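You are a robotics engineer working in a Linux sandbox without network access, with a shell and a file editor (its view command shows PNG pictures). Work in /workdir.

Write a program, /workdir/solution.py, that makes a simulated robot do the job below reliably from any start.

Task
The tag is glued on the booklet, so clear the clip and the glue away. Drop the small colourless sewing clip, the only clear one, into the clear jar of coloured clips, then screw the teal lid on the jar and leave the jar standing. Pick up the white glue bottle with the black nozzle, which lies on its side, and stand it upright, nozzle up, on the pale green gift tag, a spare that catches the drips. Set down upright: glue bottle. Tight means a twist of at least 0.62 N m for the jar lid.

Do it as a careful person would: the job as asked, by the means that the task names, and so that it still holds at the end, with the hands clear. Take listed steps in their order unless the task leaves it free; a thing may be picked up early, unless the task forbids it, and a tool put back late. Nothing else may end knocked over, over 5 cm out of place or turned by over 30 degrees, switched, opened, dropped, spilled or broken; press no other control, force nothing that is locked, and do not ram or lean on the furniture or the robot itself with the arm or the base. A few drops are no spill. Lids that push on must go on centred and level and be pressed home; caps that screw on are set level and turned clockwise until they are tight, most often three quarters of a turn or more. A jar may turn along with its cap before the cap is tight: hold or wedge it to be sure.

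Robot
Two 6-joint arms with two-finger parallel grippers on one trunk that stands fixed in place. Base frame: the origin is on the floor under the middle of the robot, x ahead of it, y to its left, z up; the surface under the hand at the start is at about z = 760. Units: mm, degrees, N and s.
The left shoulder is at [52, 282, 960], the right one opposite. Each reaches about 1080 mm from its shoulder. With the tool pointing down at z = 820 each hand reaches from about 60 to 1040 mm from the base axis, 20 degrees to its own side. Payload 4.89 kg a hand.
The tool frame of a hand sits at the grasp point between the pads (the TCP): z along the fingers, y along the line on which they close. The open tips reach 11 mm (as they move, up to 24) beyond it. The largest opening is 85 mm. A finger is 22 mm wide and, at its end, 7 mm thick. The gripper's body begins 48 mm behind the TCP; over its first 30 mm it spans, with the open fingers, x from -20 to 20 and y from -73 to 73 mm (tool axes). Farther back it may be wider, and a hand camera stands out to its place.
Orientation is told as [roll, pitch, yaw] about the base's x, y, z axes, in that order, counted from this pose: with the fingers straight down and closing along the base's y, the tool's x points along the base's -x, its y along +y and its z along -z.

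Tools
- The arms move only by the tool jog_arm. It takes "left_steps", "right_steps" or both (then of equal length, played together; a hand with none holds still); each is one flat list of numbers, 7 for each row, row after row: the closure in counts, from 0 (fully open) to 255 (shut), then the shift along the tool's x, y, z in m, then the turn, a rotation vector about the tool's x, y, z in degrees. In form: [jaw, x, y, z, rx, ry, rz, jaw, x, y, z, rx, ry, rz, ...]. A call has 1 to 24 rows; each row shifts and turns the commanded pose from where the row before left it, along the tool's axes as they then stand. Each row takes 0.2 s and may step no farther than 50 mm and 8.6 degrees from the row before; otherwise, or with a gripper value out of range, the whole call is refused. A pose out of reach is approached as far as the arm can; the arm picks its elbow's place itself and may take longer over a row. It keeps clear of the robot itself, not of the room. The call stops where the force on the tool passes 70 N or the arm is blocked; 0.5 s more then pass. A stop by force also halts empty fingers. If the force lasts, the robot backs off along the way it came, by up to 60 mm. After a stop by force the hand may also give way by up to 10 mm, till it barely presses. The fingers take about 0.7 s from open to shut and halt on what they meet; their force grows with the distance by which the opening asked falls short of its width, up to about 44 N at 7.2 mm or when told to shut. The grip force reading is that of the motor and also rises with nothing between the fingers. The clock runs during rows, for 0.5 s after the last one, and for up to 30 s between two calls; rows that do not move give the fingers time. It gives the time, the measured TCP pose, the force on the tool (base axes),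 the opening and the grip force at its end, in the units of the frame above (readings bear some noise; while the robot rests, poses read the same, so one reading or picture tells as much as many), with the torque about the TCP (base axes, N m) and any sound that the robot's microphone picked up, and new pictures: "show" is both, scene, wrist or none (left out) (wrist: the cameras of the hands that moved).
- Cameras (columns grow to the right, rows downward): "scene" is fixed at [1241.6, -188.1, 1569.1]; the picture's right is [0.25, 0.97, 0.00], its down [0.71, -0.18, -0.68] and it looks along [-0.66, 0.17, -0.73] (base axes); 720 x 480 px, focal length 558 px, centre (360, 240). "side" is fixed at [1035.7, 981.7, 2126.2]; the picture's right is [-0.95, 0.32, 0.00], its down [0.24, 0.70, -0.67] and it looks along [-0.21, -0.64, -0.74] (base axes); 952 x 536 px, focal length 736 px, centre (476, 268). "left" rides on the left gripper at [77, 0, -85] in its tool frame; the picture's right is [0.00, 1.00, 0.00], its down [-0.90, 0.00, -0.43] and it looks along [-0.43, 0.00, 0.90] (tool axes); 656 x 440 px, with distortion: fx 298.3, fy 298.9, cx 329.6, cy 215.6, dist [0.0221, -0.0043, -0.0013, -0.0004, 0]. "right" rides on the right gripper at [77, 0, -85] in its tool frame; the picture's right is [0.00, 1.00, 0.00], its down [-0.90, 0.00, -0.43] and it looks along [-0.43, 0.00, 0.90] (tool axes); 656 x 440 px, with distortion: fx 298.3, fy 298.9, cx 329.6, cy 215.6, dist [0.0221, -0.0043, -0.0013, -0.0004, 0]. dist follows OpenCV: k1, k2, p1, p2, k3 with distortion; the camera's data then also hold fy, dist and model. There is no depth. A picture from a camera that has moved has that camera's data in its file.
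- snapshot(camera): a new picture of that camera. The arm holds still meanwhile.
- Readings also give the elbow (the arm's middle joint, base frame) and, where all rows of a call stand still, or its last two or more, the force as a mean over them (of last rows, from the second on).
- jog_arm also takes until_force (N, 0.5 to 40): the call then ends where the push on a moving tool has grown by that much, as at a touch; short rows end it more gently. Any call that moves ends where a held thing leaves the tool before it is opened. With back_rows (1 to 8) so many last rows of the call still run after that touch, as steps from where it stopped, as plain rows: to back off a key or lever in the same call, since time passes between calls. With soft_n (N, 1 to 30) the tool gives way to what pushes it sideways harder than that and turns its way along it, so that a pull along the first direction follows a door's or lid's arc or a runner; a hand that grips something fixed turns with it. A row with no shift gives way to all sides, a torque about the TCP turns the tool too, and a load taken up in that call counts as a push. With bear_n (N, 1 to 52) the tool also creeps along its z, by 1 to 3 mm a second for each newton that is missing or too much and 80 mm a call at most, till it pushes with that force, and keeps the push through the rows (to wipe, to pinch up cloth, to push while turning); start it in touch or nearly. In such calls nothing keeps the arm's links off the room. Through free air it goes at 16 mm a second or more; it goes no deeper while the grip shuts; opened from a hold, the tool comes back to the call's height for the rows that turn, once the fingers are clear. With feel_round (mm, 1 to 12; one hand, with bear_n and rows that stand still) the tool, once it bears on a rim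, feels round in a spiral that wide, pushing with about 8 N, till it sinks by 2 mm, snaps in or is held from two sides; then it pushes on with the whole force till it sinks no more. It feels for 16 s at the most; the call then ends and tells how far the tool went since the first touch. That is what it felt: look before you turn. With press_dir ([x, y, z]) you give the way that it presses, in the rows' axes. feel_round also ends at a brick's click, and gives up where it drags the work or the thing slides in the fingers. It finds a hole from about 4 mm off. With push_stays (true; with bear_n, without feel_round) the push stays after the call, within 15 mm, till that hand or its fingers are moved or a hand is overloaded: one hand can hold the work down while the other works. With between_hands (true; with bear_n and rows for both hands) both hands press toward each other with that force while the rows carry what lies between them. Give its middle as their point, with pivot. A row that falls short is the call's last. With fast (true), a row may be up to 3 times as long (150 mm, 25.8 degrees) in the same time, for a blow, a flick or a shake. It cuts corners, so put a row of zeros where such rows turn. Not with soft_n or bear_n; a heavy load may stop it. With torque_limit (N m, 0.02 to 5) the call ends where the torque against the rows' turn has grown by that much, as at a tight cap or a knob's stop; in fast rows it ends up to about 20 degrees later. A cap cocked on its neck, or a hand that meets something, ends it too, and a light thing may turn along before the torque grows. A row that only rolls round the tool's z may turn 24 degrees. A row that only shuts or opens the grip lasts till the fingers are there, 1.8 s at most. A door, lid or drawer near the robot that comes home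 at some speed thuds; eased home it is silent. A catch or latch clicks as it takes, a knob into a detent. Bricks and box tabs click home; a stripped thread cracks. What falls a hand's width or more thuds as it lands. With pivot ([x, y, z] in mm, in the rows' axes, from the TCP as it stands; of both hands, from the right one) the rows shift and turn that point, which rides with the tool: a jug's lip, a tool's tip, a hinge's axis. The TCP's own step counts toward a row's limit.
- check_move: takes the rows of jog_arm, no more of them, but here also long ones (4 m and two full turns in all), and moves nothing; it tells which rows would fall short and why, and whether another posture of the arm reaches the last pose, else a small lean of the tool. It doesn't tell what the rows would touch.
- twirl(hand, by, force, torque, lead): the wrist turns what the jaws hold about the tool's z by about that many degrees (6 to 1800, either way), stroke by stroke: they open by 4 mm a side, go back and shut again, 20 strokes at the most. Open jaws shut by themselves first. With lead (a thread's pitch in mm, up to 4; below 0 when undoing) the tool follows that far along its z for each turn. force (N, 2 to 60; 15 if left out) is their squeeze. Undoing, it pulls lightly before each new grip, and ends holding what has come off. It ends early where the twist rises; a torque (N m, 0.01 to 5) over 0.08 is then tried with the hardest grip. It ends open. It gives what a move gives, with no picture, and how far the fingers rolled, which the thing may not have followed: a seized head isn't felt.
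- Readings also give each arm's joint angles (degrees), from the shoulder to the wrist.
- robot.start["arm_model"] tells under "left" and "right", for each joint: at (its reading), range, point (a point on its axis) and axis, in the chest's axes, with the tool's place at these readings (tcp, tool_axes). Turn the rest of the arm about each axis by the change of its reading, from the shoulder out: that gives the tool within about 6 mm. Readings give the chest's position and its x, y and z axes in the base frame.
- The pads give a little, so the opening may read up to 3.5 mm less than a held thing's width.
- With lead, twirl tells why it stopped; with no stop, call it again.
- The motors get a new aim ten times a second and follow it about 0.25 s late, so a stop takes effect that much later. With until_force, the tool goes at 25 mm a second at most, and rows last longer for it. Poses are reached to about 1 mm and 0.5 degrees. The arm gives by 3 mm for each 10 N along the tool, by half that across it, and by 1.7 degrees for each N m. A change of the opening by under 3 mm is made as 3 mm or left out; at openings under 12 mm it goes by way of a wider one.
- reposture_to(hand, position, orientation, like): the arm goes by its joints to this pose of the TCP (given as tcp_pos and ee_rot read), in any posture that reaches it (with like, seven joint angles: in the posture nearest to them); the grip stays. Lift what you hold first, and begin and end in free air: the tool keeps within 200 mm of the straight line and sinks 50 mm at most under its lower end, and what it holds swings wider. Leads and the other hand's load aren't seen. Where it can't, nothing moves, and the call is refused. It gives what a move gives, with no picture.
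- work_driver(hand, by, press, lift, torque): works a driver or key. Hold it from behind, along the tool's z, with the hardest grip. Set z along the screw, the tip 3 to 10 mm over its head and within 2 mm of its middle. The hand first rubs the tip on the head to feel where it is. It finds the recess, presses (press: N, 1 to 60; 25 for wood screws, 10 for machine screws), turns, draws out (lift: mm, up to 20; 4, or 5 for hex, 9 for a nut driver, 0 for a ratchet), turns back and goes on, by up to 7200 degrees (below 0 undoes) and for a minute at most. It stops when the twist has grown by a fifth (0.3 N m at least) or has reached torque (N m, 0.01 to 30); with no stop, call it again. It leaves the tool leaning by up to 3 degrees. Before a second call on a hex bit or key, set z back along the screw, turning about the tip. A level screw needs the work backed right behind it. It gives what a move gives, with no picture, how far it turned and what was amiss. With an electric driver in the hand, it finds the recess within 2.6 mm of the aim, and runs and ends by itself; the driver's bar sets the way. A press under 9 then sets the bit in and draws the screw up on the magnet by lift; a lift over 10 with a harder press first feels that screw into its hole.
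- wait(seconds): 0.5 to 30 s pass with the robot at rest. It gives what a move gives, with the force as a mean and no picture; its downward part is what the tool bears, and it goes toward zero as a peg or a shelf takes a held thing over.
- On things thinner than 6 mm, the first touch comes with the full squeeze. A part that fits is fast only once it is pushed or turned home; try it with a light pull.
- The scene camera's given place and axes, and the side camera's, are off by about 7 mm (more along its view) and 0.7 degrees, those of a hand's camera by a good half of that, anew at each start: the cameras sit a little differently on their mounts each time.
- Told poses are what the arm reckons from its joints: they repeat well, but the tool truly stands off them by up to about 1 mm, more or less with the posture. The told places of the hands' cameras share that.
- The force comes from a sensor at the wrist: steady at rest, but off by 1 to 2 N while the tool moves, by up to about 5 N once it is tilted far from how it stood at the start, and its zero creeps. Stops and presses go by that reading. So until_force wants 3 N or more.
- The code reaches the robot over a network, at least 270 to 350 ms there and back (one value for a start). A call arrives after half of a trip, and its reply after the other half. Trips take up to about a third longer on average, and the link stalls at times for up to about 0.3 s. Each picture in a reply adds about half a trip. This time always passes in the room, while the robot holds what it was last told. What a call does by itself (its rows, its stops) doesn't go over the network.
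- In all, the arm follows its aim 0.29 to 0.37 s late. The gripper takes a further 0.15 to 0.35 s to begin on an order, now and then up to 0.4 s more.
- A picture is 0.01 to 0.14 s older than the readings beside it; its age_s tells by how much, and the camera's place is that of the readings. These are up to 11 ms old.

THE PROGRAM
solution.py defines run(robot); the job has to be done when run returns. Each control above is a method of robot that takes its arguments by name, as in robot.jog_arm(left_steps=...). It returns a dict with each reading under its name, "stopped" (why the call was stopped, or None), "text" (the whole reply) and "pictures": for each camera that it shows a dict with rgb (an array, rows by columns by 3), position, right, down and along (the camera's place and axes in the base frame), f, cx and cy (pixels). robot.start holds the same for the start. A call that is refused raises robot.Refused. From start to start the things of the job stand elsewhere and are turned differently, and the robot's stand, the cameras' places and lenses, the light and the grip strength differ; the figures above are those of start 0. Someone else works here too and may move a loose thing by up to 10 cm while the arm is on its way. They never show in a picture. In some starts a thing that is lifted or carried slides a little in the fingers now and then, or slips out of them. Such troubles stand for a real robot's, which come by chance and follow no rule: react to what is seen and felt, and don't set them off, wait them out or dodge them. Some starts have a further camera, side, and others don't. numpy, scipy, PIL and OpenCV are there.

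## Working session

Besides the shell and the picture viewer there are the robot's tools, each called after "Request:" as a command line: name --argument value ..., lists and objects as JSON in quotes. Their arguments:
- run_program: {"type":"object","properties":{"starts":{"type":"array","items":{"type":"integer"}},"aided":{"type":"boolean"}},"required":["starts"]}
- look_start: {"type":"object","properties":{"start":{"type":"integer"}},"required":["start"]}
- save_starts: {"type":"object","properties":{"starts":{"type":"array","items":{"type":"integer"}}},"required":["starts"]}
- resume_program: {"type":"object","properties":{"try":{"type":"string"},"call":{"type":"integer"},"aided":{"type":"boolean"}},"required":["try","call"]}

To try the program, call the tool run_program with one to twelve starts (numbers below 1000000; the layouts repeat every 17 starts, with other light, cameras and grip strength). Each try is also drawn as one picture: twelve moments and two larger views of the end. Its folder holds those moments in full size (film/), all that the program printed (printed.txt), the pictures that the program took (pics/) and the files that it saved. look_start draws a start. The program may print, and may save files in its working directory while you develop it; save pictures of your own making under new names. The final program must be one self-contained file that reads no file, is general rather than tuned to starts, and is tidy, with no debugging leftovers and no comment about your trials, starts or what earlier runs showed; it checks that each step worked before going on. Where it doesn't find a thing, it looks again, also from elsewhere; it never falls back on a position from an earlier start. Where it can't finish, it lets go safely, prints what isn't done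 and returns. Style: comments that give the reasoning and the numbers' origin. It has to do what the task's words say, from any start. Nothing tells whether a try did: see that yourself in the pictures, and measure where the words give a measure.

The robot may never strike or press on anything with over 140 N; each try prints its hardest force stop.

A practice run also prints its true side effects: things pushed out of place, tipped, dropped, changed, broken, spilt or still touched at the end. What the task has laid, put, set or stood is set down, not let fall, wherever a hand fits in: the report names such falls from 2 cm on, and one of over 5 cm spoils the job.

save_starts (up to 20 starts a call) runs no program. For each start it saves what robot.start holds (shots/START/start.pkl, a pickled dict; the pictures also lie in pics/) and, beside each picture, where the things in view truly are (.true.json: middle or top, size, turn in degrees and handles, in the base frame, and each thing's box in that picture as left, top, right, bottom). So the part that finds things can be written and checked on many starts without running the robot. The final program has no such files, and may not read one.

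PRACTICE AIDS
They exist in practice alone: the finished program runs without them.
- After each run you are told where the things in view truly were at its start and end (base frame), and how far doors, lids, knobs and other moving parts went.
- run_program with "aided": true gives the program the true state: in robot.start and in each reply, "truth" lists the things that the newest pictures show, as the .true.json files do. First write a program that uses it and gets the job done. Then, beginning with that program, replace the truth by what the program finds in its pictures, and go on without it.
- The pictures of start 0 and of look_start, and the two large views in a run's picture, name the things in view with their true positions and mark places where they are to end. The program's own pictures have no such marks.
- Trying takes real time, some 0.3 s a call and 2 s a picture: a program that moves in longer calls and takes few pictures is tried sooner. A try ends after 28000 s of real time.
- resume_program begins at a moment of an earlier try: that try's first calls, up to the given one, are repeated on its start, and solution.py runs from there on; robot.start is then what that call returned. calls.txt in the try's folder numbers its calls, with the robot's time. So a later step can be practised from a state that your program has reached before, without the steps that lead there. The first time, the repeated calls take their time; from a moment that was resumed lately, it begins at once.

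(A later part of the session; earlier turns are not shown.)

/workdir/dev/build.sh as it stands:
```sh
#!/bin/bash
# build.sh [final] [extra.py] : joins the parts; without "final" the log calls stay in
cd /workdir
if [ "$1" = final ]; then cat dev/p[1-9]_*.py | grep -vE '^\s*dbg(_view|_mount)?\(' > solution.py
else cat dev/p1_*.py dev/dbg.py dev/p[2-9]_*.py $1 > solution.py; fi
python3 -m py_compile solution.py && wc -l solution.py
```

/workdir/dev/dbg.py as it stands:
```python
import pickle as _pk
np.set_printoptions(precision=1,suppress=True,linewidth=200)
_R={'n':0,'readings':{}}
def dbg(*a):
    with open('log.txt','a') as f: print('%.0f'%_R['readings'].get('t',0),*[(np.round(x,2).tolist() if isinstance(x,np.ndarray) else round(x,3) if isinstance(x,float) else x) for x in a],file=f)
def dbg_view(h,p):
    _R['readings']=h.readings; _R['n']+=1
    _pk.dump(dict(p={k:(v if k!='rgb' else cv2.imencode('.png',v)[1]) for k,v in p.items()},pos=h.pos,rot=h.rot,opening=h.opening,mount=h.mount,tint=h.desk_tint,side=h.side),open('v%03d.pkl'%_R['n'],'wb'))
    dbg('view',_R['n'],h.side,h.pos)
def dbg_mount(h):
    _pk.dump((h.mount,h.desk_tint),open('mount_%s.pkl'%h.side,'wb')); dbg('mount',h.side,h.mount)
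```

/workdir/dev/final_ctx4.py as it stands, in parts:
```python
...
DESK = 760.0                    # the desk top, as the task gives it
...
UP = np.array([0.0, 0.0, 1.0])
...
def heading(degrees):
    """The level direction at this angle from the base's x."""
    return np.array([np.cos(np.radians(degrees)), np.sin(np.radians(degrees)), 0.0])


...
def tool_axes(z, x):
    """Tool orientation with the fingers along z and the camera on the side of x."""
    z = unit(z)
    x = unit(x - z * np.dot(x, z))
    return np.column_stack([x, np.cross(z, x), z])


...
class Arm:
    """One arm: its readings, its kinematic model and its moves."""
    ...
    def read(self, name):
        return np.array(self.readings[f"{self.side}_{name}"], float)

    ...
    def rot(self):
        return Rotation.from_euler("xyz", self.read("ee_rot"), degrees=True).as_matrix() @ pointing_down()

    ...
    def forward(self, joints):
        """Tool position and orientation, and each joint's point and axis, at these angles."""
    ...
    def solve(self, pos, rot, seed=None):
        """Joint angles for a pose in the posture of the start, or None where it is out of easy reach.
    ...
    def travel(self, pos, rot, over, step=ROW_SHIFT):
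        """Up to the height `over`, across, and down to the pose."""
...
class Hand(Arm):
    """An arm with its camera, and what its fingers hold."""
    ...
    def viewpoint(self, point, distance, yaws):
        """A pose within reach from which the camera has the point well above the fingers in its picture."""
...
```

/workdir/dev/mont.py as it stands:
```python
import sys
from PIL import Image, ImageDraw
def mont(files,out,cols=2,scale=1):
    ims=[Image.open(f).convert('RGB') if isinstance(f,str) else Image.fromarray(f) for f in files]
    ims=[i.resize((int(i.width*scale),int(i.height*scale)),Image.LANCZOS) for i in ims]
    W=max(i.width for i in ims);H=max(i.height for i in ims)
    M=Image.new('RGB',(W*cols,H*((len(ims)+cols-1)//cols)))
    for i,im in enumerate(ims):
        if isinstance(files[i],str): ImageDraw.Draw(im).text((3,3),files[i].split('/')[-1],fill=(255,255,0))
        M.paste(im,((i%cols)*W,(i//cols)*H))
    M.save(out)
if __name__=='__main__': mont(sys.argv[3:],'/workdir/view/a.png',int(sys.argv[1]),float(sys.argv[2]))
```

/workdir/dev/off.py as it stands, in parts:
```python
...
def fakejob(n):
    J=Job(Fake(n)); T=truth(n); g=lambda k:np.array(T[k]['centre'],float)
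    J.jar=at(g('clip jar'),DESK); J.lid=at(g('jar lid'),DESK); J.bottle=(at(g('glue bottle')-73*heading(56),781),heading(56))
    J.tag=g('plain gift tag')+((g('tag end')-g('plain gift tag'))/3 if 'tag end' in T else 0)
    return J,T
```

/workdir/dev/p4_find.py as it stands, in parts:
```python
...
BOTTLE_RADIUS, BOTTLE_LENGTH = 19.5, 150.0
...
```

```bash
cd /workdir && dev/build.sh && cat > dev/t40.py <<'EOF'
exec(open('/workdir/dev/off.py').read())
J,T=fakejob(0)
for h in J.hands:
    print(h.side,h.home,h.limits.T); print(h.points); print(np.array(h.axes))
def raw(self,pos,rot,seed):
    joints=np.array(seed,float)
    for _ in range(80):
        p,r,points,axes=self.forward(joints)
        error=np.r_[pos-p,300*Rotation.from_matrix(rot@r.T).as_rotvec()]
        if np.linalg.norm(error)<0.2: return joints,points[3:5,2].min()
        jac=np.vstack([np.cross(axes,p-points).T,300*axes.T])
        step=np.linalg.solve(jac.T@jac+25*np.eye(6),jac.T@error)
        joints+=np.degrees(step)*min(1,0.3/np.abs(step).max())
    return None
for giver,taker in ((J.left,J.right),(J.right,J.left)):
    across=heading(-90*giver.outward); g=np.array([600,0,1020.]),tool_axes(across,UP); t=g[0]+36*across,tool_axes(-across,-heading(0))
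    print(giver.side,raw(giver,*g,giver.home),raw(taker,*t,taker.home))
EOF
python3 dev/t40.py
```

```text
1632 solution.py
left [ 3.39 -0.94 90.9  89.96 89.97  3.41] [[-170.  -95.    2.  -66. -170. -175.]
 [ 170.  112.  164.  273.  170.  175.]]
[[  59.98  419.99  960.  ]
 [  51.76  282.19  960.  ]
 [  52.58  413.39 1384.9 ]
 [ 443.88  390.21 1385.2 ]
 [ 436.35  263.41 1385.2 ]
 [ 536.25  257.39 1285.2 ]]
[[ 0.    0.   -1.  ]
 [ 0.06  1.    0.  ]
 [ 0.06  1.    0.  ]
 [-0.06 -1.    0.  ]
 [ 1.   -0.06  0.  ]
 [ 0.    0.    1.  ]]
right [-1.54  6.37 89.53 95.98 89.98 -1.47] [[-170.  -95.    2.  -66. -170. -175.]
 [ 170.  112.  164.  273.  170.  175.]]
[[  59.82 -420.01  960.  ]
 [  63.54 -282.11  960.  ]
 [ 107.12 -414.32 1382.4 ]
 [ 496.92 -424.8  1342.1 ]
 [ 500.34 -297.9  1342.1 ]
 [ 600.44 -300.52 1242.2 ]]
[[ 0.    0.    1.  ]
 [ 0.03  1.    0.  ]
 [ 0.03  1.    0.  ]
 [-0.03 -1.    0.  ]
 [-1.    0.03 -0.  ]
 [ 0.    0.   -1.  ]]
left (array([  4.6 ,  49.31,  94.7 , 233.99,   4.61, 179.97]), np.float64(919.9176879265196)) (array([  0.86,  29.33,  93.18,  34.48,  -0.85, -88.04]), np.float64(1119.8508368728676))
right (array([  4.62,  49.32,  94.65, 234.01,   4.61, 180.04]), np.float64(919.9978503760094)) (array([  0.84,  29.25,  93.31,  34.85,  -0.85, -87.71]), np.float64(1119.836645912337))
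```

Request:
run_program --starts '[34,35,36,37]'

```text
start 34: the program ran to its end; ended at 363 s after 206 calls; force stops 0; side effects: none; picture: runs/024_start34/film.png
truly, at the start (base frame, mm): sewing clip middle [915.0, 132.0, 765.0], turned -6.0 degrees; clip jar middle [750.0, 30.0, 793.0], turned -90.0 degrees; glue bottle middle [951.0, 14.0, 782.0], turned 146.0 degrees; plain gift tag middle [684.0, -191.0, 760.0], turned -86.0 degrees; tag end middle [657.0, -192.0, 760.0], turned to 0.0 degrees (shut 0.0, open 80.0); clip jaw middle [749.0, 26.0, 789.0], turned to -0.0 degrees (shut 0.0, open 32.0); sewing clip middle [752.0, 28.0, 789.0], turned -90.0 degrees; clip jaw middle [752.0, 22.0, 779.0], turned to -0.0 degrees (shut 0.0, open 32.0); sewing clip middle [750.0, 25.0, 779.0], turned 0.0 degrees; clip jaw middle [737.0, 28.0, 769.0], turned to -0.0 degrees (shut 0.0, open 32.0); clip jaw middle [752.0, 35.0, 779.0], turned to -0.0 degrees (shut 0.0, open 32.0); sewing clip middle [739.0, 30.0, 769.0], turned -90.0 degrees; sewing clip middle [750.0, 38.0, 779.0], turned 0.0 degrees; jar lid middle [750.0, 160.0, 766.0], turned -90.0 degrees; clip jaw middle [762.0, 28.0, 769.0], turned to -0.0 degrees (shut 0.0, open 32.0); sewing clip middle [764.0, 30.0, 769.0], turned -90.0 degrees
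truly, at the end (base frame, mm): sewing clip middle [737.0, 32.0, 787.0], turned 64.0 degrees; clip jar middle [750.0, 31.0, 793.0], turned -90.0 degrees; glue bottle middle [675.0, -193.0, 835.0], turned -180.0 degrees; plain gift tag middle [684.0, -191.0, 760.0], turned -86.0 degrees; tag end middle [657.0, -192.0, 760.0], turned to 0.0 degrees (shut 0.0, open 80.0)
truly, parts that move: tag end turns from 0 (shut) to 80 (open) degrees: 0 at the start, 0 to 0.2 on the way, 0 at the end; clip jaw turns from 0 (shut) to 32 (open) degrees: -0 at the start, -0 to -0 on the way, -0 at the end; clip jaw turns from 0 (shut) to 32 (open) degrees: -0 at the start, -0 to -0 on the way, -0 at the end; clip jaw turns from 0 (shut) to 32 (open) degrees: -0 at the start, -0 to -0 on the way, -0 at the end; clip jaw turns from 0 (shut) to 32 (open) degrees: -0 at the start, -0 to -0 on the way, -0 at the end; clip jaw turns from 0 (shut) to 32 (open) degrees: -0 at the start, -0 to -0 on the way, -0 at the end; clip jaw turns from 0 (shut) to 32 (open) degrees: -0 at the start, -0 to -0 on the way, -0 at the end; tin lid turns from 0 (shut) to 115 (open) degrees: -0 at the start, -0 to -0 on the way, -0 at the end
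Could not stand the glue bottle on the green tag: the right arm fell short of [ 900.  -26. 1021.].
Done.

start 35: the program ran to its end; ended at 408 s after 226 calls; force stops 0; side effects: none; picture: runs/024_start35/film.png
truly, at the start (base frame, mm): sewing clip middle [849.0, -7.0, 765.0], turned -61.0 degrees; clip jar middle [750.0, 30.0, 793.0], turned -90.0 degrees; glue bottle middle [951.0, 14.0, 782.0], turned 146.0 degrees; plain gift tag middle [566.0, -57.0, 760.0], turned -105.0 degrees; jar lid middle [750.0, 160.0, 766.0], turned -90.0 degrees; tag end middle [540.0, -50.0, 760.0], turned to 0.0 degrees (shut 0.0, open 80.0)
truly, at the end (base frame, mm): sewing clip middle [732.0, 34.0, 787.0], turned 108.0 degrees; clip jar middle [750.0, 29.0, 793.0], turned -89.0 degrees; glue bottle middle [557.0, -56.0, 835.0], turned 149.0 degrees; plain gift tag middle [566.0, -57.0, 760.0], turned -105.0 degrees; tag end middle [540.0, -50.0, 760.0], turned to 0.0 degrees (shut 0.0, open 80.0)
truly, parts that move: tag end turns from 0 (shut) to 80 (open) degrees: 0 at the start, 0 to 0.2 on the way, 0 at the end; clip jaw turns from 0 (shut) to 32 (open) degrees: -0 at the start, -0 to -0 on the way, -0 at the end; clip jaw turns from 0 (shut) to 32 (open) degrees: -0 at the start, -0 to -0 on the way, -0 at the end; clip jaw turns from 0 (shut) to 32 (open) degrees: -0 at the start, -0 to -0 on the way, -0 at the end; clip jaw turns from 0 (shut) to 32 (open) degrees: -0 at the start, -0 to -0 on the way, -0 at the end; clip jaw turns from 0 (shut) to 32 (open) degrees: -0 at the start, -0 to -0 on the way, -0 at the end; clip jaw turns from 0 (shut) to 32 (open) degrees: -0 at the start, -0 to -0 on the way, -0 at the end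; tin lid turns from 0 (shut) to 115 (open) degrees: -0 at the start, -0 to -0 on the way, -0 at the end
Could not stand the glue bottle on the green tag: the right arm fell short of [ 896.  -27. 1027.].
Could not stand the glue bottle on the green tag: the bottle is not where it should be.
Done.

start 36: the program ran to its end; ended at 615 s after 334 calls; force stops 0; side effects: none; picture: runs/024_start36/film.png
truly, at the start (base frame, mm): sewing clip middle [860.0, 1.0, 765.0], turned -163.0 degrees; clip jar middle [750.0, 30.0, 793.0], turned -90.0 degrees; glue bottle middle [951.0, 14.0, 782.0], turned 146.0 degrees; plain gift tag middle [684.0, -351.0, 760.0], turned 14.0 degrees; jar lid middle [750.0, 160.0, 766.0], turned -90.0 degrees; tag end middle [690.0, -377.0, 760.0], turned to 0.0 degrees (shut 0.0, open 80.0)
truly, at the end (base frame, mm): sewing clip middle [733.0, 27.0, 778.0], turned -163.0 degrees; clip jar middle [750.0, 30.0, 793.0], turned -90.0 degrees; glue bottle middle [775.0, -89.0, 779.0], turned 146.0 degrees; plain gift tag middle [684.0, -351.0, 760.0], turned 14.0 degrees; tag end middle [690.0, -377.0, 760.0], turned to 0.0 degrees (shut 0.0, open 80.0)
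truly, parts that move: tag end turns from 0 (shut) to 80 (open) degrees: 0 at the start, 0 to 0 on the way, 0 at the end; clip jaw turns from 0 (shut) to 32 (open) degrees: -0 at the start, -0 to -0 on the way, -0 at the end; clip jaw turns from 0 (shut) to 32 (open) degrees: -0 at the start, -0 to -0 on the way, -0 at the end; clip jaw turns from 0 (shut) to 32 (open) degrees: -0 at the start, -0 to -0 on the way, -0 at the end; clip jaw turns from 0 (shut) to 32 (open) degrees: -0 at the start, -0 to -0 on the way, -0 at the end; tin lid turns from 0 (shut) to 115 (open) degrees: -0 at the start, -0 to -0 on the way, -0 at the end; clip jaw turns from 0 (shut) to 32 (open) degrees: 2 at the start, 2 to 2 on the way, 2 at the end; clip jaw turns from 0 (shut) to 32 (open) degrees: -0 at the start, -0 to -0 on the way, -0 at the end
Could not stand the glue bottle on the green tag: the bottle is not where it should be.
Could not stand the glue bottle on the green tag: the left arm fell short of [ 676. -360.  860.].
Could not stand the glue bottle on the green tag: the left arm fell short of [ 676. -360.  860.].
Could not stand the glue bottle on the green tag: the left arm fell short of [ 676. -360.  860.].
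Could not stand the glue bottle on the green tag: the left arm fell short of [ 677. -360.  860.].
Could not stand the glue bottle on the green tag: the left arm fell short of [ 676. -360.  860.].
Not done: stand the glue bottle on the green tag.

start 37: the program ran to its end; ended at 376 s after 203 calls; force stops 0; side effects: none; picture: runs/024_start37/film.png
truly, at the start (base frame, mm): sewing clip middle [862.0, 168.0, 765.0], turned 98.0 degrees; clip jar middle [750.0, 80.0, 793.0], turned -90.0 degrees; glue bottle middle [951.0, 64.0, 782.0], turned 146.0 degrees; plain gift tag middle [597.0, -288.0, 760.0], turned -166.0 degrees; tag end middle [590.0, -262.0, 760.0], turned to 0.0 degrees (shut 0.0, open 80.0); jar lid middle [750.0, 210.0, 766.0], turned -90.0 degrees; plain gift tag middle [860.0, 512.0, 760.0], turned 38.0 degrees; tag end middle [876.0, 490.0, 760.0], turned to 0.0 degrees (shut 0.0, open 80.0); sewing clip middle [750.0, 88.0, 779.0], turned 0.0 degrees; sewing clip middle [752.0, 78.0, 789.0], turned -90.0 degrees; clip jaw middle [749.0, 76.0, 789.0], turned to -0.0 degrees (shut 0.0, open 32.0); clip jaw middle [752.0, 85.0, 779.0], turned to -0.0 degrees (shut 0.0, open 32.0); sewing clip middle [750.0, 75.0, 779.0], turned 0.0 degrees; sewing clip middle [739.0, 80.0, 769.0], turned -90.0 degrees; clip jaw middle [737.0, 78.0, 769.0], turned to -0.0 degrees (shut 0.0, open 32.0); clip jaw middle [751.0, 82.0, 769.0], turned to -0.0 degrees (shut 0.0, open 32.0)
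truly, at the end (base frame, mm): sewing clip middle [737.0, 68.0, 777.0], turned 151.0 degrees; clip jar middle [750.0, 80.0, 793.0], turned -90.0 degrees; glue bottle middle [594.0, -281.0, 835.0], turned 150.0 degrees; plain gift tag middle [597.0, -288.0, 760.0], turned -166.0 degrees; tag end middle [590.0, -262.0, 760.0], turned to 0.0 degrees (shut 0.0, open 80.0); jar lid middle [750.0, 80.0, 822.0], turned 13.0 degrees
truly, parts that move: tag end turns from 0 (shut) to 80 (open) degrees: 0 at the start, 0 to 0 on the way, 0 at the end; tag end turns from 0 (shut) to 80 (open) degrees: 0 at the start, 0 to 0 on the way, 0 at the end; clip jaw turns from 0 (shut) to 32 (open) degrees: -0 at the start, -0 to -0 on the way, -0 at the end; clip jaw turns from 0 (shut) to 32 (open) degrees: -0 at the start, -0 to -0 on the way, -0 at the end; clip jaw turns from 0 (shut) to 32 (open) degrees: -0 at the start, -0 to -0 on the way, -0 at the end; clip jaw turns from 0 (shut) to 32 (open) degrees: -0 at the start, -0 to -0 on the way, -0 at the end; clip jaw turns from 0 (shut) to 32 (open) degrees: -0 at the start, -0 to -0 on the way, -0 at the end; clip jaw turns from 0 (shut) to 32 (open) degrees: -0 at the start, -0 to -0 on the way, -0 at the end
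Done.
```

```bash
cd /workdir && cat dev/lg.sh; for s in 34 35; do echo == $s; dev/lg.sh 24 $s '   turn|  saw' | tail -n +12 | cut -c1-230; done
```

```text
#!/bin/bash
# lg.sh RUN START [grep -v pattern]
grep -vE "saw |bottle\?|^[0-9]+ view|${3:-zzzz}" runs/$(printf %03d $1)_start$2/log.txt | sed 's/array(//g; s/np.float64(//g' | cut -c1-${W:-170}
== 34
136 jar_in 0.109 [750.11, 30.7, 760.0] [749.71, 31.9, 760.0]
144 over lid [750.03, 160.21, 760.0] [749.74, 159.98, 760.0]
152 grasp lid 51.1 [750.6, 160.7, 784.7]
157 near [-0.0, -0.42, -1.82] 1.0
157 lid in hand [-0.39, -0.15, 25.82] [-0.02, -0.0, -1.0]
162 lid touch [-0.17, -0.22, -1.36] [0.6, -0.2, 1.0]
165    press [0.81, -2.33, -8.12] [-2.7, 5.8, 10.8] [-0.08, 0.15, -0.08]
167    press [0.77, -1.88, -8.29] [-3.5, 2.9, 12.7] [-0.34, 0.31, -0.08]
172 miss [0.1, -1.5, -6.1] [0.4, -0.2, -0.1]
177 near [0.07, -0.36, 0.37] 1.0
177 seated ([750.2,  30.3, 819.4]), [-0.,  0.,  1.])) [750.11, 30.7, 819.0] [750.11, 30.7, 760.0]
181 grasp lid 52.0 [750.0, 31.0, 843.7]
198 grasp lid 52.0 [750.8, 30.6, 842.4]
215 grasp lid 51.1 [750.9, 30.9, 841.4]
231 grasp lid 50.4 [750.0, 30.8, 840.6]
245 jar_in 0.012 [749.71, 32.5, 760.0] [750.11, 30.7, 760.0]
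250 miss [-75.41, -0.2, -24.38] [20.9, -41.74, -34.39]
252 miss [-67.71, -1.4, -21.68] [18.59, -36.32, -30.26]
252 TROUBLE the right arm fell short of [ 900.  -26. 1021.]
281 lies at [-0.18000000715255737, -0.18000000715255737, -0.17000000178813934] [1.9800000190734863, 1.9299999475479126, 2.200000047683716]
289 lies at [-0.18000000715255737, -0.18000000715255737, -0.17000000178813934] [1.7000000476837158, 1.9600000381469727, 2.180000066757202]
292 grasp bottle 36.0 [937.1, -8.0, 790.5]
299 miss [0.23, 0.91, 3.77] [0.15, 0.4, 0.08]
302 set_down True [0.33, -0.29, 2.17] [-0.2, -2.0, 0.9] [0.38, -0.04, 0.01]
325 lies at [-0.18000000715255737, -0.18000000715255737, -0.17000000178813934] [1.3799999952316284, 1.3300000429153442, 1.440000057220459]
333 lies at [-0.18000000715255737, -0.18000000715255737, -0.18000000715255737] [1.3700000047683716, 1.3700000047683716, 1.440000057220459]
336 grasp bottle 36.0 [771.0, -116.3, 790.9]
344 upright [-1.0, -4.75, 0.75] 0.745 0.853
344 bottle in hand ([ 674.3, -184.7,  785.3]), [ 0., -0.,  1.])) [675.07, -190.29, 760.0] [675.1, -190.48, 760.0]
348 set_down True [-0.75, 0.38, 0.87] [0.3, -3.0, 0.0] [0.28, -0.02, -0.02]
353 upright [0.5, 5.5, 2.5] 0.586 0.661
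353 on tag [23, 29] 1.0 0.0
== 35
131 jar_in 0.109 [749.8, 30.0, 760.0] [749.2, 31.4, 760.0]
141 over lid [750.14, 160.27, 760.0] [750.31, 160.02, 760.0]
150 grasp lid 51.2 [750.5, 160.2, 784.0]
155 near [0.22, -0.44, -1.07] 0.938
155 lid in hand [-0.48, 0.05, 25.07] [0.0, -0.0, -1.0]
160 lid touch [0.02, -0.33, -1.59] [-0.1, -0.4, 1.2]
163    press [0.94, -2.52, -8.12] [-4.2, 3.6, 6.1] [-0.04, -0.02, -0.01]
165    press [0.37, -2.38, -8.77] [-3.9, 2.3, 12.2] [-0.15, 0.13, -0.03]
170 miss [0.2, -1.6, -6.5] [0.3, -0.4, 0.0]
176 near [-0.59, -0.46, 0.22] 1.0
176 seated ([749.2,  29.5, 819.2]), [-0.,  0.,  1.])) [749.8, 30.0, 819.0] [749.8, 30.0, 760.0]
181 grasp lid 52.0 [749.8, 30.1, 842.7]
198 grasp lid 52.0 [749.8, 30.2, 842.6]
216 grasp lid 51.2 [749.1, 29.9, 841.3]
233 grasp lid 50.8 [749.4, 29.7, 840.3]
249 jar_in 0.017 [748.8, 31.2, 760.0] [749.8, 30.0, 760.0]
254 miss [-74.09, -1.37, -26.82] [20.68, -41.87, -34.12]
256 miss [-66.19, -1.07, -24.42] [18.47, -36.42, -30.03]
256 TROUBLE the right arm fell short of [ 896.  -27. 1027.]
265 miss [1.61, -1.17, -2.52] [-0.22, -0.29, -0.35]
286 lies at [-0.17000000178813934, -0.12999999523162842, 0.20999999344348907] [1.6799999475479126, 1.809999942779541, -0.44999998807907104]
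286 TROUBLE the bottle is not where it should be
322 lies at [-0.17000000178813934, -0.15000000596046448, -0.05000000074505806] [1.8799999952316284, 1.840000033378601, 0.3700000047683716]
330 lies at [-0.17000000178813934, -0.15000000596046448, -0.10000000149011612] [1.7999999523162842, 1.7200000286102295, 0.7200000286102295]
334 grasp bottle 36.4 [936.5, -7.8, 790.2]
344 set_down True [0.46, 0.09, -2.03] [1.0, -0.2, -1.5] [0.13, 0.1, 0.1]
368 lies at [-0.1599999964237213, -0.1599999964237213, -0.12999999523162842] [1.5800000429153442, 1.6200000047683716, 1.649999976158142]
376 lies at [-0.1599999964237213, -0.15000000596046448, -0.12999999523162842] [1.7100000381469727, 1.4800000190734863, 1.4199999570846558]
379 grasp bottle 36.4 [711.4, -115.8, 791.2]
388 upright [1.0, -3.5, -0.25] 0.517 0.855
388 bottle in hand ([558.7, -51.2, 784. ]), [0., 0., 1.])) [557.17, -54.87, 760.0] [557.46, -54.72, 760.0]
393 set_down True [0.27, 0.03, -0.22] [2.1, -0.5, -1.1] [0.16, 0.12, 0.3]
398 upright [-0.25, 3.75, 1.25] 0.5 0.675
398 on tag [21, 29] 1.0 0.0
```

```bash
cd /workdir && dev/lg.sh 24 36 '   turn|   press' | tail -n +28 | cut -c1-230; tail -5 runs/024_start36/calls.txt | cut -c1-300
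```

```text
278 lies at [-0.18000000715255737, -0.17000000178813934, -0.17000000178813934] [1.75, 1.9299999475479126, 2.0399999618530273]
280 grasp bottle 36.5 [938.2, -8.6, 790.7]
290 set_down True [-0.16, -0.4, -1.23] [1.4, 1.1, -1.4] [-0.16, 0.22, 0.0]
314 lies at [0.029999999329447746, 0.029999999329447746, 0.029999999329447746] [0.05000000074505806, 0.07999999821186066, 0.07999999821186066]
314 TROUBLE the bottle is not where it should be
317 miss [-12.28, -17.17, -29.59] [-0.16, 0.3, 0.08]
318 miss [-12.98, -16.27, -27.59] [-0.2, 0.3, -0.0]
345 lies at [-0.17000000178813934, -0.1599999964237213, -0.1599999964237213] [1.2699999809265137, 1.2400000095367432, 1.2400000095367432]
353 lies at [-0.17000000178813934, -0.17000000178813934, -0.1599999964237213] [1.3300000429153442, 1.2400000095367432, 1.2400000095367432]
356 grasp bottle 36.8 [776.2, -91.8, 791.2]
362 miss [25.62, 70.24, -0.28] [2.87, -21.77, 15.49]
363 miss [25.62, 70.24, -0.28] [2.87, -21.77, 15.49]
363 TROUBLE the left arm fell short of [ 676. -360.  860.]
382 miss [2.2, 1.3, 2.3] [0.0, -0.1, -0.2]
404 lies at [-0.17000000178813934, -0.17000000178813934, -0.1599999964237213] [1.2300000190734863, 1.2699999809265137, 1.25]
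412 lies at [-0.17000000178813934, -0.17000000178813934, -0.1599999964237213] [1.25, 1.2400000095367432, 1.2400000095367432]
414 grasp bottle 36.5 [775.2, -92.8, 790.4]
420 miss [26.82, 70.14, 0.72] [2.76, -21.72, 16.13]
421 miss [26.82, 70.14, 0.62] [2.76, -21.72, 16.13]
421 TROUBLE the left arm fell short of [ 676. -360.  860.]
462 lies at [-0.18000000715255737, -0.17000000178813934, -0.1599999964237213] [1.2699999809265137, 1.2300000190734863, 1.2599999904632568]
469 lies at [-0.17000000178813934, -0.17000000178813934, -0.1599999964237213] [1.2999999523162842, 1.2599999904632568, 1.2300000190734863]
472 grasp bottle 36.8 [775.0, -91.5, 791.0]
478 miss [25.92, 69.74, -0.38] [2.7, -21.91, 15.74]
479 miss [25.92, 69.74, -0.48] [2.7, -21.91, 15.74]
479 TROUBLE the left arm fell short of [ 676. -360.  860.]
517 lies at [-0.17000000178813934, -0.17000000178813934, -0.1599999964237213] [1.2899999618530273, 1.25, 1.2400000095367432]
525 lies at [-0.18000000715255737, -0.1599999964237213, -0.1599999964237213] [1.3600000143051147, 1.2000000476837158, 1.2100000381469727]
528 grasp bottle 36.5 [774.3, -89.9, 791.6]
534 miss [26.43, 69.59, -0.28] [3.13, -21.66, 16.13]
535 miss [26.43, 69.59, -0.38] [3.13, -21.66, 16.13]
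535 TROUBLE the left arm fell short of [ 677. -360.  860.]
578 lies at [-0.20000000298023224, -0.1899999976158142, -0.17000000178813934] [1.3300000429153442, 1.2599999904632568, 1.25]
586 lies at [-0.17000000178813934, -0.17000000178813934, -0.1599999964237213] [1.2599999904632568, 1.1699999570846558, 1.2400000095367432]
589 grasp bottle 36.5 [774.8, -89.7, 790.6]
595 miss [25.62, 70.14, 0.62] [3.07, -21.57, 16.04]
596 miss [25.62, 70.04, 0.52] [3.07, -21.57, 16.04]
596 TROUBLE the left arm fell short of [ 676. -360.  860.]
330 605.7 s jog_arm
331 607.2 s jog_arm
332 609.0 s jog_arm
333 610.7 s jog_arm
334 614.6 s jog_arm
```

```bash
cd /workdir && cat dev/p[1-9]_*.py | grep -vE '^\s*dbg(_view|_mount)?\(' > /tmp/cur.py; diff <(sed -n 1,255p dev/final_ctx4.py) <(sed -n 1,255p /tmp/cur.py); grep -c miss runs/016_start2*/log.txt; grep -h -A3 'jar_in' runs/016_start2[0-3]/log.txt | cut -c1-150 | tail -50; ls runs/024_start34 runs/024_start34/pics | head -80
```

```text
runs/016_start20/log.txt:0
runs/016_start21/log.txt:0
runs/016_start22/log.txt:0
runs/016_start23/log.txt:0
runs/016_start24/log.txt:0
runs/016_start25/log.txt:0
runs/016_start26/log.txt:0
runs/016_start27/log.txt:0
--
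251 jar_in 0.024 [749.18, 79.61, 760.0] [750.38, 80.01, 760.0]
261 view 22 right [840.4, -11.7, 999.1]
261    bottle? (array([1522.7,   33.3,  760. ]), array([0., 0., 1.])) 0.087 -0.741
261    bottle? (array([ 745.2, -714. ,  760. ]), array([0., 0., 1.])) 0.0 0.0
--
120 jar_in 0.119 [750.36, 30.17, 760.0] [749.96, 29.77, 760.0]
126 view 15 right [771.8, -28.7, 789.2]
126 jar_in 0.09 [749.36, 31.37, 760.0] [750.36, 30.17, 760.0]
131 grasp jar 57.0 [751.9, 24.1, 788.7]
139 view 16 left [763.3, -15.2, 879.8]
139 jar_in 0.109 [749.96, 29.77, 760.0] [749.36, 31.37, 760.0]
147 view 17 left [750.4, 160.0, 824.1]
147 over lid [749.82, 160.19, 760.0] [750.16, 159.48, 760.0]
155 grasp lid 52.2 [750.1, 159.9, 784.2]
--
244 jar_in 0.017 [748.36, 31.77, 760.0] [749.96, 29.77, 760.0]
252 view 21 right [894.5, -30.4, 1018.8]
252    bottle? (array([ 993. , -187.3,  760. ]), array([0., 0., 1.])) 0.158 0.458
252    bottle? (array([1010., -255.,  781.]), array([1. , 0.1, 0. ])) 0.237 0.396
--
125 jar_in 0.106 [699.8, 80.16, 760.0] [700.0, 79.56, 760.0]
131 view 15 right [726.0, 23.0, 789.7]
131 jar_in 0.066 [699.4, 81.96, 760.0] [699.8, 80.16, 760.0]
136 grasp jar 57.5 [703.2, 74.5, 789.4]
144 view 16 left [718.3, 41.8, 874.5]
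144 jar_in 0.107 [700.8, 80.16, 760.0] [699.4, 81.96, 760.0]
153 view 17 left [700.7, 209.8, 824.1]
153 over lid [700.93, 209.66, 760.0] [700.5, 210.18, 760.0]
161 grasp lid 51.7 [700.9, 210.0, 784.6]
--
254 jar_in 0.012 [699.4, 81.96, 760.0] [700.8, 80.16, 760.0]
264 view 21 right [842.7, 17.0, 1018.3]
264    bottle? (array([ 969.7, -306. ,  760. ]), array([0., 0., 1.])) 0.618 0.0
264    bottle? (array([ 587.2, -802.2,  781. ]), array([0.8, 0.5, 0. ])) 0.0 0.0
--
125 jar_in 0.129 [750.05, -20.14, 760.0] [749.85, -19.94, 760.0]
132 view 15 right [771.6, -79.1, 788.7]
132 jar_in 0.1 [749.85, -18.94, 760.0] [750.05, -20.14, 760.0]
137 grasp jar 56.8 [751.8, -26.9, 789.6]
143 view 16 left [763.5, -63.7, 868.6]
143 jar_in 0.099 [749.05, -20.34, 760.0] [749.85, -18.94, 760.0]
152 view 17 left [749.3, 110.7, 823.2]
152 over lid [750.34, 109.59, 760.0] [749.6, 110.86, 760.0]
160 grasp lid 52.0 [750.1, 109.2, 784.2]
--
257 jar_in 0.024 [749.05, -18.54, 760.0] [749.05, -20.34, 760.0]
266 view 21 right [894.0, -72.9, 1026.3]
266    bottle? (array([512.7, 130.2, 760. ]), array([0., 0., 1.])) 0.0 0.0
266    bottle? (array([1214.5,  405.4,  760. ]), array([0., 0., 1.])) 0.066 -0.581
runs/024_start34:
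calls.txt
film
film.png
log.txt
mount_left.pkl
mount_right.pkl
pics
printed.txt
solution.py
v001.pkl
v002.pkl
v003.pkl
v004.pkl
v005.pkl
v006.pkl
v007.pkl
v008.pkl
v009.pkl
v010.pkl
v011.pkl
v012.pkl
v013.pkl
v014.pkl
v015.pkl
v016.pkl
v017.pkl
v018.pkl
v019.pkl
v020.pkl
v021.pkl
v022.pkl
v023.pkl
v024.pkl
v025.pkl
v026.pkl
v027.pkl
v028.pkl
v029.pkl
v030.pkl

runs/024_start34/pics:
000_left.json
000_left.png
000_right.json
000_right.png
000_scene.json
000_scene.png
000_side.json
000_side.png
006_left.json
006_left.png
009_left.json
009_left.png
013_left.json
013_left.png
018_left.json
018_left.png
024_right.json
024_right.png
028_right.json
028_right.png
032_right.json
032_right.png
037_right.json
037_right.png
045_left.json
045_left.png
058_left.json
058_left.png
063_left.json
063_left.png
070_left.json
070_left.png
074_left.json
074_left.png
082_right.json
082_right.png
086_right.json
086_right.png
```

```bash
cd /workdir && cut -c1-200 runs/024_start36/log.txt | sed 's/array(//g' | awk '$1>230 && $1<410' | grep -v '   turn'
```

```text
238 view 20 right [771.6, -27.4, 788.9]
238 jar_in 0.018 [749.88, 31.07, 760.0] [751.48, 29.27, 760.0]
243 miss [-66.6, -0.06, -22.9] [19.76, -38.36, -30.68]
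247 view 21 right [894.2, -28.1, 1022.9]
247    bottle? ([928.8, -18.6, 760. ]), [0., 0., 1.])) 0.182 1.133
247    bottle? ([910.3, -48.5, 781. ]), [0.6, 0.8, 0. ])) 0.903 1.865
247    bottle? ([971.5,  39.9, 781. ]), [-0.6, -0.8,  0. ])) 0.806 0.918
247    bottle? ([ 902.9, -186.5,  760. ]), [0., 0., 1.])) 0.172 0.175
247    bottle? ([ 500. , -234.3,  781. ]), [1. , 0.3, 0. ])) 0.0 0.0
247    bottle? ([ 989.8, -189.4,  781. ]), [-0.9, -0.4,  0. ])) 0.309 1.265
247    bottle? ([ 920.9, -137.6,  760. ]), [0., 0., 1.])) 0.131 0.901
247    bottle? ([ 886.7, -174. ,  781. ]), [1. , 0.1, 0. ])) 0.43 0.011
247    bottle? ([ 993.3, -163.9,  781. ]), [-1. , -0.1,  0. ])) 0.419 1.361
247    bottle? ([ 850. , -208.4,  760. ]), [0., 0., 1.])) 0.157 0.0
247   saw bottle ([910.3, -48.5, 781. ]), [0.6, 0.8, 0. ]))
253 view 22 right [694.8, -362.0, 1006.7]
253    bottle? ([ 997. , -353.5,  760. ]), [0., 0., 1.])) 0.293 0.0
253    bottle? ([ 967. , -351.7,  781. ]), [ 0.9, -0.4,  0. ])) 0.254 0.0
253    bottle? ([1074.9, -397. ,  781. ]), [-0.8,  0.5,  0. ])) 0.427 0.173
253    bottle? ([ 830.6, -295.8,  760. ]), [0., 0., 1.])) 0.082 -0.416
253    bottle? ([ 844. , -244.5,  781. ]), [ 0.7, -0.7,  0. ])) 0.19 0.701
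253    bottle? ([ 917.2, -321.7,  781. ]), [-0.7,  0.7,  0. ])) 0.213 0.0
253    bottle? ([ 800.7, -614.8,  760. ]), [0., 0., 1.])) 0.098 1.031
253    bottle? ([ 818.4, -711.7,  781. ]), [0.3, 1. , 0. ])) 0.335 0.852
253    bottle? ([ 851.1, -610. ,  781. ]), [-0.3, -1. ,  0. ])) 0.355 0.963
253   saw tag [686.13, -360.53, 760.0]
258 view 23 right [669.9, -151.3, 1086.3]
269 view 24 right [915.4, -41.7, 847.8]
269 lies at [-0.18000000715255737, -0.17000000178813934, -0.17000000178813934] [1.8300000429153442, 1.809999942779541, 1.9199999570846558]
278 view 25 right [938.2, -8.7, 790.7]
278 lies at [-0.18000000715255737, -0.17000000178813934, -0.17000000178813934] [1.75, 1.9299999475479126, 2.0399999618530273]
280 grasp bottle 36.5 [938.2, -8.6, 790.7]
290 set_down True [-0.16, -0.4, -1.23] [1.4, 1.1, -1.4] [-0.16, 0.22, 0.0]
301 view 26 right [740.9, -159.4, 1025.7]
301    bottle? ([ 874.3, -207.2,  760. ]), [0., 0., 1.])) 0.219 0.149
301    bottle? ([   6.9, -331.4,  781. ]), [1. , 0.3, 0. ])) 0.0 0.0
301    bottle? ([ 990. , -193.3,  781. ]), [-0.9, -0.3,  0. ])) 0.343 0.52
301    bottle? ([ 709.1, -166. ,  760. ]), [0., 0., 1.])) 0.135 -0.22
301    bottle? ([ 699.3, -209.1,  781. ]), [0.6, 0.8, 0. ])) 0.96 1.709
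301    bottle? ([ 760.8, -120. ,  781. ]), [-0.6, -0.8,  0. ])) 0.841 1.087
301   saw bottle ([ 699.3, -209.1,  781. ]), [0.6, 0.8, 0. ]))
301   saw tag [687.01, -360.31, 760.0]
305 view 27 right [693.6, -361.0, 1008.6]
305    bottle? ([ 801.2, -614.3,  760. ]), [0., 0., 1.])) 0.112 1.037
305    bottle? ([ 818.4, -710. ,  781. ]), [0.3, 1. , 0. ])) 0.34 0.852
305    bottle? ([ 850.4, -608.4,  781. ]), [-0.3, -1. ,  0. ])) 0.336 0.951
305    bottle? ([ 713.5, -188.2,  760. ]), [0., 0., 1.])) 0.571 0.054
305    bottle? ([ 698.7, -208. ,  781. ]), [0.6, 0.8, 0. ])) 0.848 1.807
305    bottle? ([ 758.7, -121.2,  781. ]), [-0.6, -0.8,  0. ])) 0.847 0.978
305   saw bottle ([ 698.7, -208. ,  781. ]), [0.6, 0.8, 0. ]))
305   saw tag [686.31, -359.74, 760.0]
314 view 28 right [763.8, -115.3, 847.8]
314 lies at [0.029999999329447746, 0.029999999329447746, 0.029999999329447746] [0.05000000074505806, 0.07999999821186066, 0.07999999821186066]
314 TROUBLE the bottle is not where it should be
317 miss [-12.28, -17.17, -29.59] [-0.16, 0.3, 0.08]
318 miss [-12.98, -16.27, -27.59] [-0.2, 0.3, -0.0]
328 view 29 right [739.9, -160.7, 1030.2]
328    bottle? ([ 846.1, -240.6,  760. ]), [0., 0., 1.])) 0.449 0.176
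328    bottle? ([ 830.7, -228.2,  781. ]), [ 0.8, -0.6,  0. ])) 0.338 0.0
328    bottle? ([ 913.8, -296.8,  781. ]), [-0.8,  0.6,  0. ])) 0.578 0.188
328    bottle? ([ 749.5, -102.9,  760. ]), [0., 0., 1.])) 0.146 0.182
328    bottle? ([ 733.3, -153.2,  781. ]), [0.6, 0.8, 0. ])) 0.971 1.816
328    bottle? ([794.1, -64.7, 781. ]), [-0.6, -0.8,  0. ])) 0.875 1.091
328   saw bottle ([ 733.3, -153.2,  781. ]), [0.6, 0.8, 0. ]))
328   saw tag [686.75, -360.0, 760.0]
332 view 30 right [693.7, -361.0, 1008.6]
332    bottle? ([ 833.9, -296.1,  760. ]), [0., 0., 1.])) 0.095 -0.091
332    bottle? ([ 835.6, -240.6,  781. ]), [ 0.9, -0.5,  0. ])) 0.496 0.036
332    bottle? ([ 905.1, -312.2,  781. ]), [-0.7,  0.7,  0. ])) 0.183 0.0
332    bottle? ([ 801.8, -613.6,  760. ]), [0., 0., 1.])) 0.115 1.042
332    bottle? ([ 818.6, -709.3,  781. ]), [0.3, 1. , 0. ])) 0.349 0.841
332    bottle? ([ 851.3, -608.3,  781. ]), [-0.3, -1. ,  0. ])) 0.353 0.956
332    bottle? ([ 747.7, -132.2,  760. ]), [0., 0., 1.])) 0.525 1.747
332    bottle? ([ 733.3, -151.7,  781. ]), [0.6, 0.8, 0. ])) 0.845 1.807
332    bottle? ([792.8, -65.2, 781. ]), [-0.6, -0.8,  0. ])) 0.87 0.694
332   saw bottle ([ 733.3, -151.7,  781. ]), [0.6, 0.8, 0. ]))
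332   saw tag [686.31, -359.74, 760.0]
345 view 31 left [798.4, -58.2, 848.7]
345 lies at [-0.17000000178813934, -0.1599999964237213, -0.1599999964237213] [1.2699999809265137, 1.2400000095367432, 1.2400000095367432]
353 view 32 left [776.3, -91.7, 791.6]
353 lies at [-0.17000000178813934, -0.17000000178813934, -0.1599999964237213] [1.3300000429153442, 1.2400000095367432, 1.2400000095367432]
356 grasp bottle 36.8 [776.2, -91.8, 791.2]
362 miss [25.62, 70.24, -0.28] [2.87, -21.77, 15.49]
363 miss [25.62, 70.24, -0.28] [2.87, -21.77, 15.49]
363 TROUBLE the left arm fell short of [ 676. -360.  860.]
382 miss [2.2, 1.3, 2.3] [0.0, -0.1, -0.2]
387 view 33 right [774.7, -104.6, 1030.0]
387    bottle? ([ 883.3, -192.3,  760. ]), [0., 0., 1.])) 0.223 0.066
387    bottle? ([  31.1, -272.8,  781. ]), [1. , 0.3, 0. ])) 0.0 0.0
387    bottle? ([ 988.3, -192.8,  781. ]), [-0.9, -0.3,  0. ])) 0.396 1.281
387    bottle? ([ 747.1, -108.5,  760. ]), [0., 0., 1.])) 0.139 -0.209
387    bottle? ([ 733.2, -154.4,  781. ]), [0.6, 0.8, 0. ])) 0.942 1.753
387    bottle? ([794.1, -65.1, 781. ]), [-0.6, -0.8,  0. ])) 0.862 1.05
387   saw bottle ([ 733.2, -154.4,  781. ]), [0.6, 0.8, 0. ]))
387   saw tag [686.93, -359.96, 760.0]
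392 view 34 right [693.7, -359.0, 1008.2]
392    bottle? ([ 832.3, -294.6,  760. ]), [0., 0., 1.])) 0.095 -0.31
392    bottle? ([ 835.8, -237.6,  781. ]), [ 0.7, -0.7,  0. ])) 0.201 0.297
392    bottle? ([ 909.7, -315. ,  781. ]), [-0.7,  0.7,  0. ])) 0.2 0.0
392    bottle? ([ 801.6, -613.2,  760. ]), [0., 0., 1.])) 0.094 1.031
392    bottle? ([ 818.4, -710.5,  781. ]), [0.3, 1. , 0. ])) 0.349 0.857
392    bottle? ([ 851.1, -608.8,  781. ]), [-0.3, -1. ,  0. ])) 0.345 0.942
392    bottle? ([ 747.4, -133.5,  760. ]), [0., 0., 1.])) 0.485 1.753
392    bottle? ([ 733. , -153.3,  781. ]), [0.6, 0.8, 0. ])) 0.816 1.763
392    bottle? ([792.2, -66.9, 781. ]), [-0.6, -0.8,  0. ])) 0.847 0.71
392   saw bottle ([ 733. , -153.3,  781. ]), [0.6, 0.8, 0. ]))
392   saw tag [686.31, -359.74, 760.0]
404 view 35 left [797.9, -59.5, 848.2]
404 lies at [-0.17000000178813934, -0.17000000178813934, -0.1599999964237213] [1.2300000190734863, 1.2699999809265137, 1.25]
```

```bash
cd /workdir && diff <(sed -n '/^class Arm/,/^class View/p' runs/016_start20/solution.py) <(sed -n '/^class Arm/,/^class View/p' solution.py); grep -l "miss" runs/0{17,23}_start*/log.txt; grep -h "miss\|TROUBLE" runs/017_start*/log.txt | cut -c1-150 | head -40
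```

```text
110,114c110,120
<         stopped = self.jog(self.rows_through(poses, step))
<         if stopped:
<             raise Trouble(f"the {self.side} arm was {stopped}")
<         if np.linalg.norm(self.pos - poses[-1][0]) > 6:
<             raise Trouble(f"the {self.side} arm fell short of {np.round(poses[-1][0])}")
---
>         # Rows count from the commanded pose, which may be a degree off the measured one; after a long way
>         # that leaves some mm, which a second call makes up.
>         for allowed in (4.0, 6.0):
>             stopped = self.jog(self.rows_through(poses, step))
>             if stopped:
>                 raise Trouble(f"the {self.side} arm was {stopped}")
>             dbg("miss", self.pos - poses[-1][0], rotation_between(self.rot, poses[-1][1])) if np.linalg.norm(self.pos - poses[-1][0]) > 3 else 0
>             if np.linalg.norm(self.pos - poses[-1][0]) < allowed:
>                 return
>             poses = poses[-1:]
>         raise Trouble(f"the {self.side} arm fell short of {np.round(poses[-1][0])}")
runs/017_start28/log.txt
runs/017_start29/log.txt
runs/017_start30/log.txt
runs/017_start31/log.txt
runs/017_start32/log.txt
runs/017_start33/log.txt
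runs/023_start29/log.txt
runs/023_start31/log.txt
runs/023_start32/log.txt
runs/023_start33/log.txt
92 TROUBLE the left arm was stopped: practice drop
204 TROUBLE the left arm was stopped in row 4 (left hand): the held thing left the tool; the commanded pose is now the measured one
423 TROUBLE the right arm was stopped: practice drop
489 TROUBLE the right arm was stopped in row 6 (right hand): the held thing left the tool; the commanded pose is now the measured one
493 miss [1.5, -0.1, 6.7] [0.14, -0.5, 0.08]
494 miss [1.5, -0.1, 6.2] [0.2, -0.5, -0.0]
498 miss [-1.6, 0.65, -10.82] [-0.47, 0.9, -0.33]
546 TROUBLE the left arm was stopped: practice drop
89 TROUBLE the left arm was stopped: practice drop
115 TROUBLE the fingers shut to 0 mm, which is not the clip
231 TROUBLE the left arm was stopped: practice drop
333 miss [-0.1, 0.5, -3.6] [0.4, 0.3, 0.0]
359 miss [0.0, 0.6, -4.5] [0.3, -0.5, 0.0]
374 TROUBLE the lid does not find the jar's neck
484 miss [-1.3, 0.3, -4.8] [0.4, -0.4, -0.5]
510 miss [-0.8, 0.0, -4.6] [-0.3, -0.3, -0.0]
536 TROUBLE the lid does not find the jar's neck
538 miss [-1.5, -1.4, -4.3] [-0.4, -0.3, -0.0]
648 miss [-1.0, 1.2, -5.1] [-0.2, -0.5, 0.0]
672 miss [-1.6, -1.1, -4.6] [-0.4, -0.4, 0.0]
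686 TROUBLE the lid does not find the jar's neck
748 miss [-2.64, -1.4, -0.4] [-0.2, 0.0, 0.1]
793 miss [0.1, 1.8, -4.5] [-0.1, -0.3, 0.1]
820 miss [-1.2, -0.4, -4.8] [-0.0, -0.3, 0.0]
846 TROUBLE the lid does not find the jar's neck
848 miss [-0.7, -0.7, -3.7] [-0.0, 0.1, 0.0]
959 miss [-0.2, 0.1, -4.1] [0.0, -0.2, -0.6]
986 miss [1.6, 4.0, -4.2] [0.3, -0.4, 0.0]
1010 TROUBLE the lid does not find the jar's neck
1011 miss [0.0, 1.7, -4.4] [-0.0, -0.7, -0.0]
90 TROUBLE the left arm was stopped: practice drop
353 TROUBLE the left arm was stopped: practice drop
468 miss [-0.7, 0.6, -5.0] [0.59, -0.5, 0.5]
492 TROUBLE the lid does not find the jar's neck
493 miss [0.3, -0.2, -4.8] [0.4, 0.4, -0.0]
604 miss [-0.7, 1.0, -4.7] [-0.3, -0.4, -0.0]
622 miss [-0.5, 1.7, -4.3] [-0.1, -0.3, -0.0]
639 TROUBLE the lid does not find the jar's neck
640 miss [-0.1, 0.2, -3.8] [-0.1, -0.2, 0.0]
749 miss [-0.1, 1.1, -5.0] [-0.0, -0.6, -0.5]
```

```bash
cd /workdir && awk '$2>235 && $2<262' runs/024_start34/calls.txt; awk '$2>300 && $2<366' runs/024_start36/calls.txt
```

```text
141 235.2 s jog_arm
142 237.1 s jog_arm
143 240.2 s jog_arm
144 241.8 s jog_arm
145 243.7 s jog_arm
146 245.0 s wait
147 245.2 s snapshot
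148 247.4 s jog_arm
149 250.3 s jog_arm
150 251.7 s jog_arm
151 252.8 s jog_arm
152 257.1 s jog_arm
153 260.9 s jog_arm
175 301.1 s wait
176 301.5 s snapshot
177 304.1 s jog_arm
178 305.4 s wait
179 305.7 s snapshot
180 307.8 s jog_arm
181 310.8 s jog_arm
182 313.0 s jog_arm
183 314.3 s wait
184 314.7 s snapshot
185 316.0 s jog_arm
186 317.3 s jog_arm
187 318.5 s jog_arm
188 320.1 s jog_arm
189 323.8 s jog_arm
190 326.6 s jog_arm
191 327.9 s wait
192 328.2 s snapshot
193 330.6 s jog_arm
194 331.9 s wait
195 332.2 s snapshot
196 334.7 s jog_arm
197 336.3 s jog_arm
198 340.9 s jog_arm
199 343.9 s jog_arm
200 345.2 s wait
201 345.5 s snapshot
202 347.3 s jog_arm
203 348.7 s jog_arm
204 351.6 s jog_arm
205 352.9 s wait
206 353.3 s snapshot
207 355.8 s jog_arm
208 360.7 s jog_arm
209 361.9 s jog_arm
210 363.0 s jog_arm
211 364.2 s jog_arm
```

```bash
cd /workdir && cat > dev/x.py <<'EOF'

def run(robot):
    rd=dict(robot.start); h=Hand(robot,rd,'right'); l=Hand(robot,rd,'left')
    print(h.pos,h.joints,l.pos,l.joints)
    j0=Arm.jog
    def jog(self,rows,**o):
        r=j0(self,rows,**o); print(len(rows),self.readings['text'][:700].replace('\n',' | ')); print(self.joints); return r
    Arm.jog=jog
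    p=h.viewpoint(np.array([910.3+33.5,-48.5+49.7,781.]),340,(0,45,-45))
    print(p[0],h.solve(*p))
    try: h.travel(*p,DESK+BOTTLE_LENGTH+70)
    except Trouble as t: print(t)
EOF
dev/build.sh dev/x.py
```

```text
1644 solution.py
```

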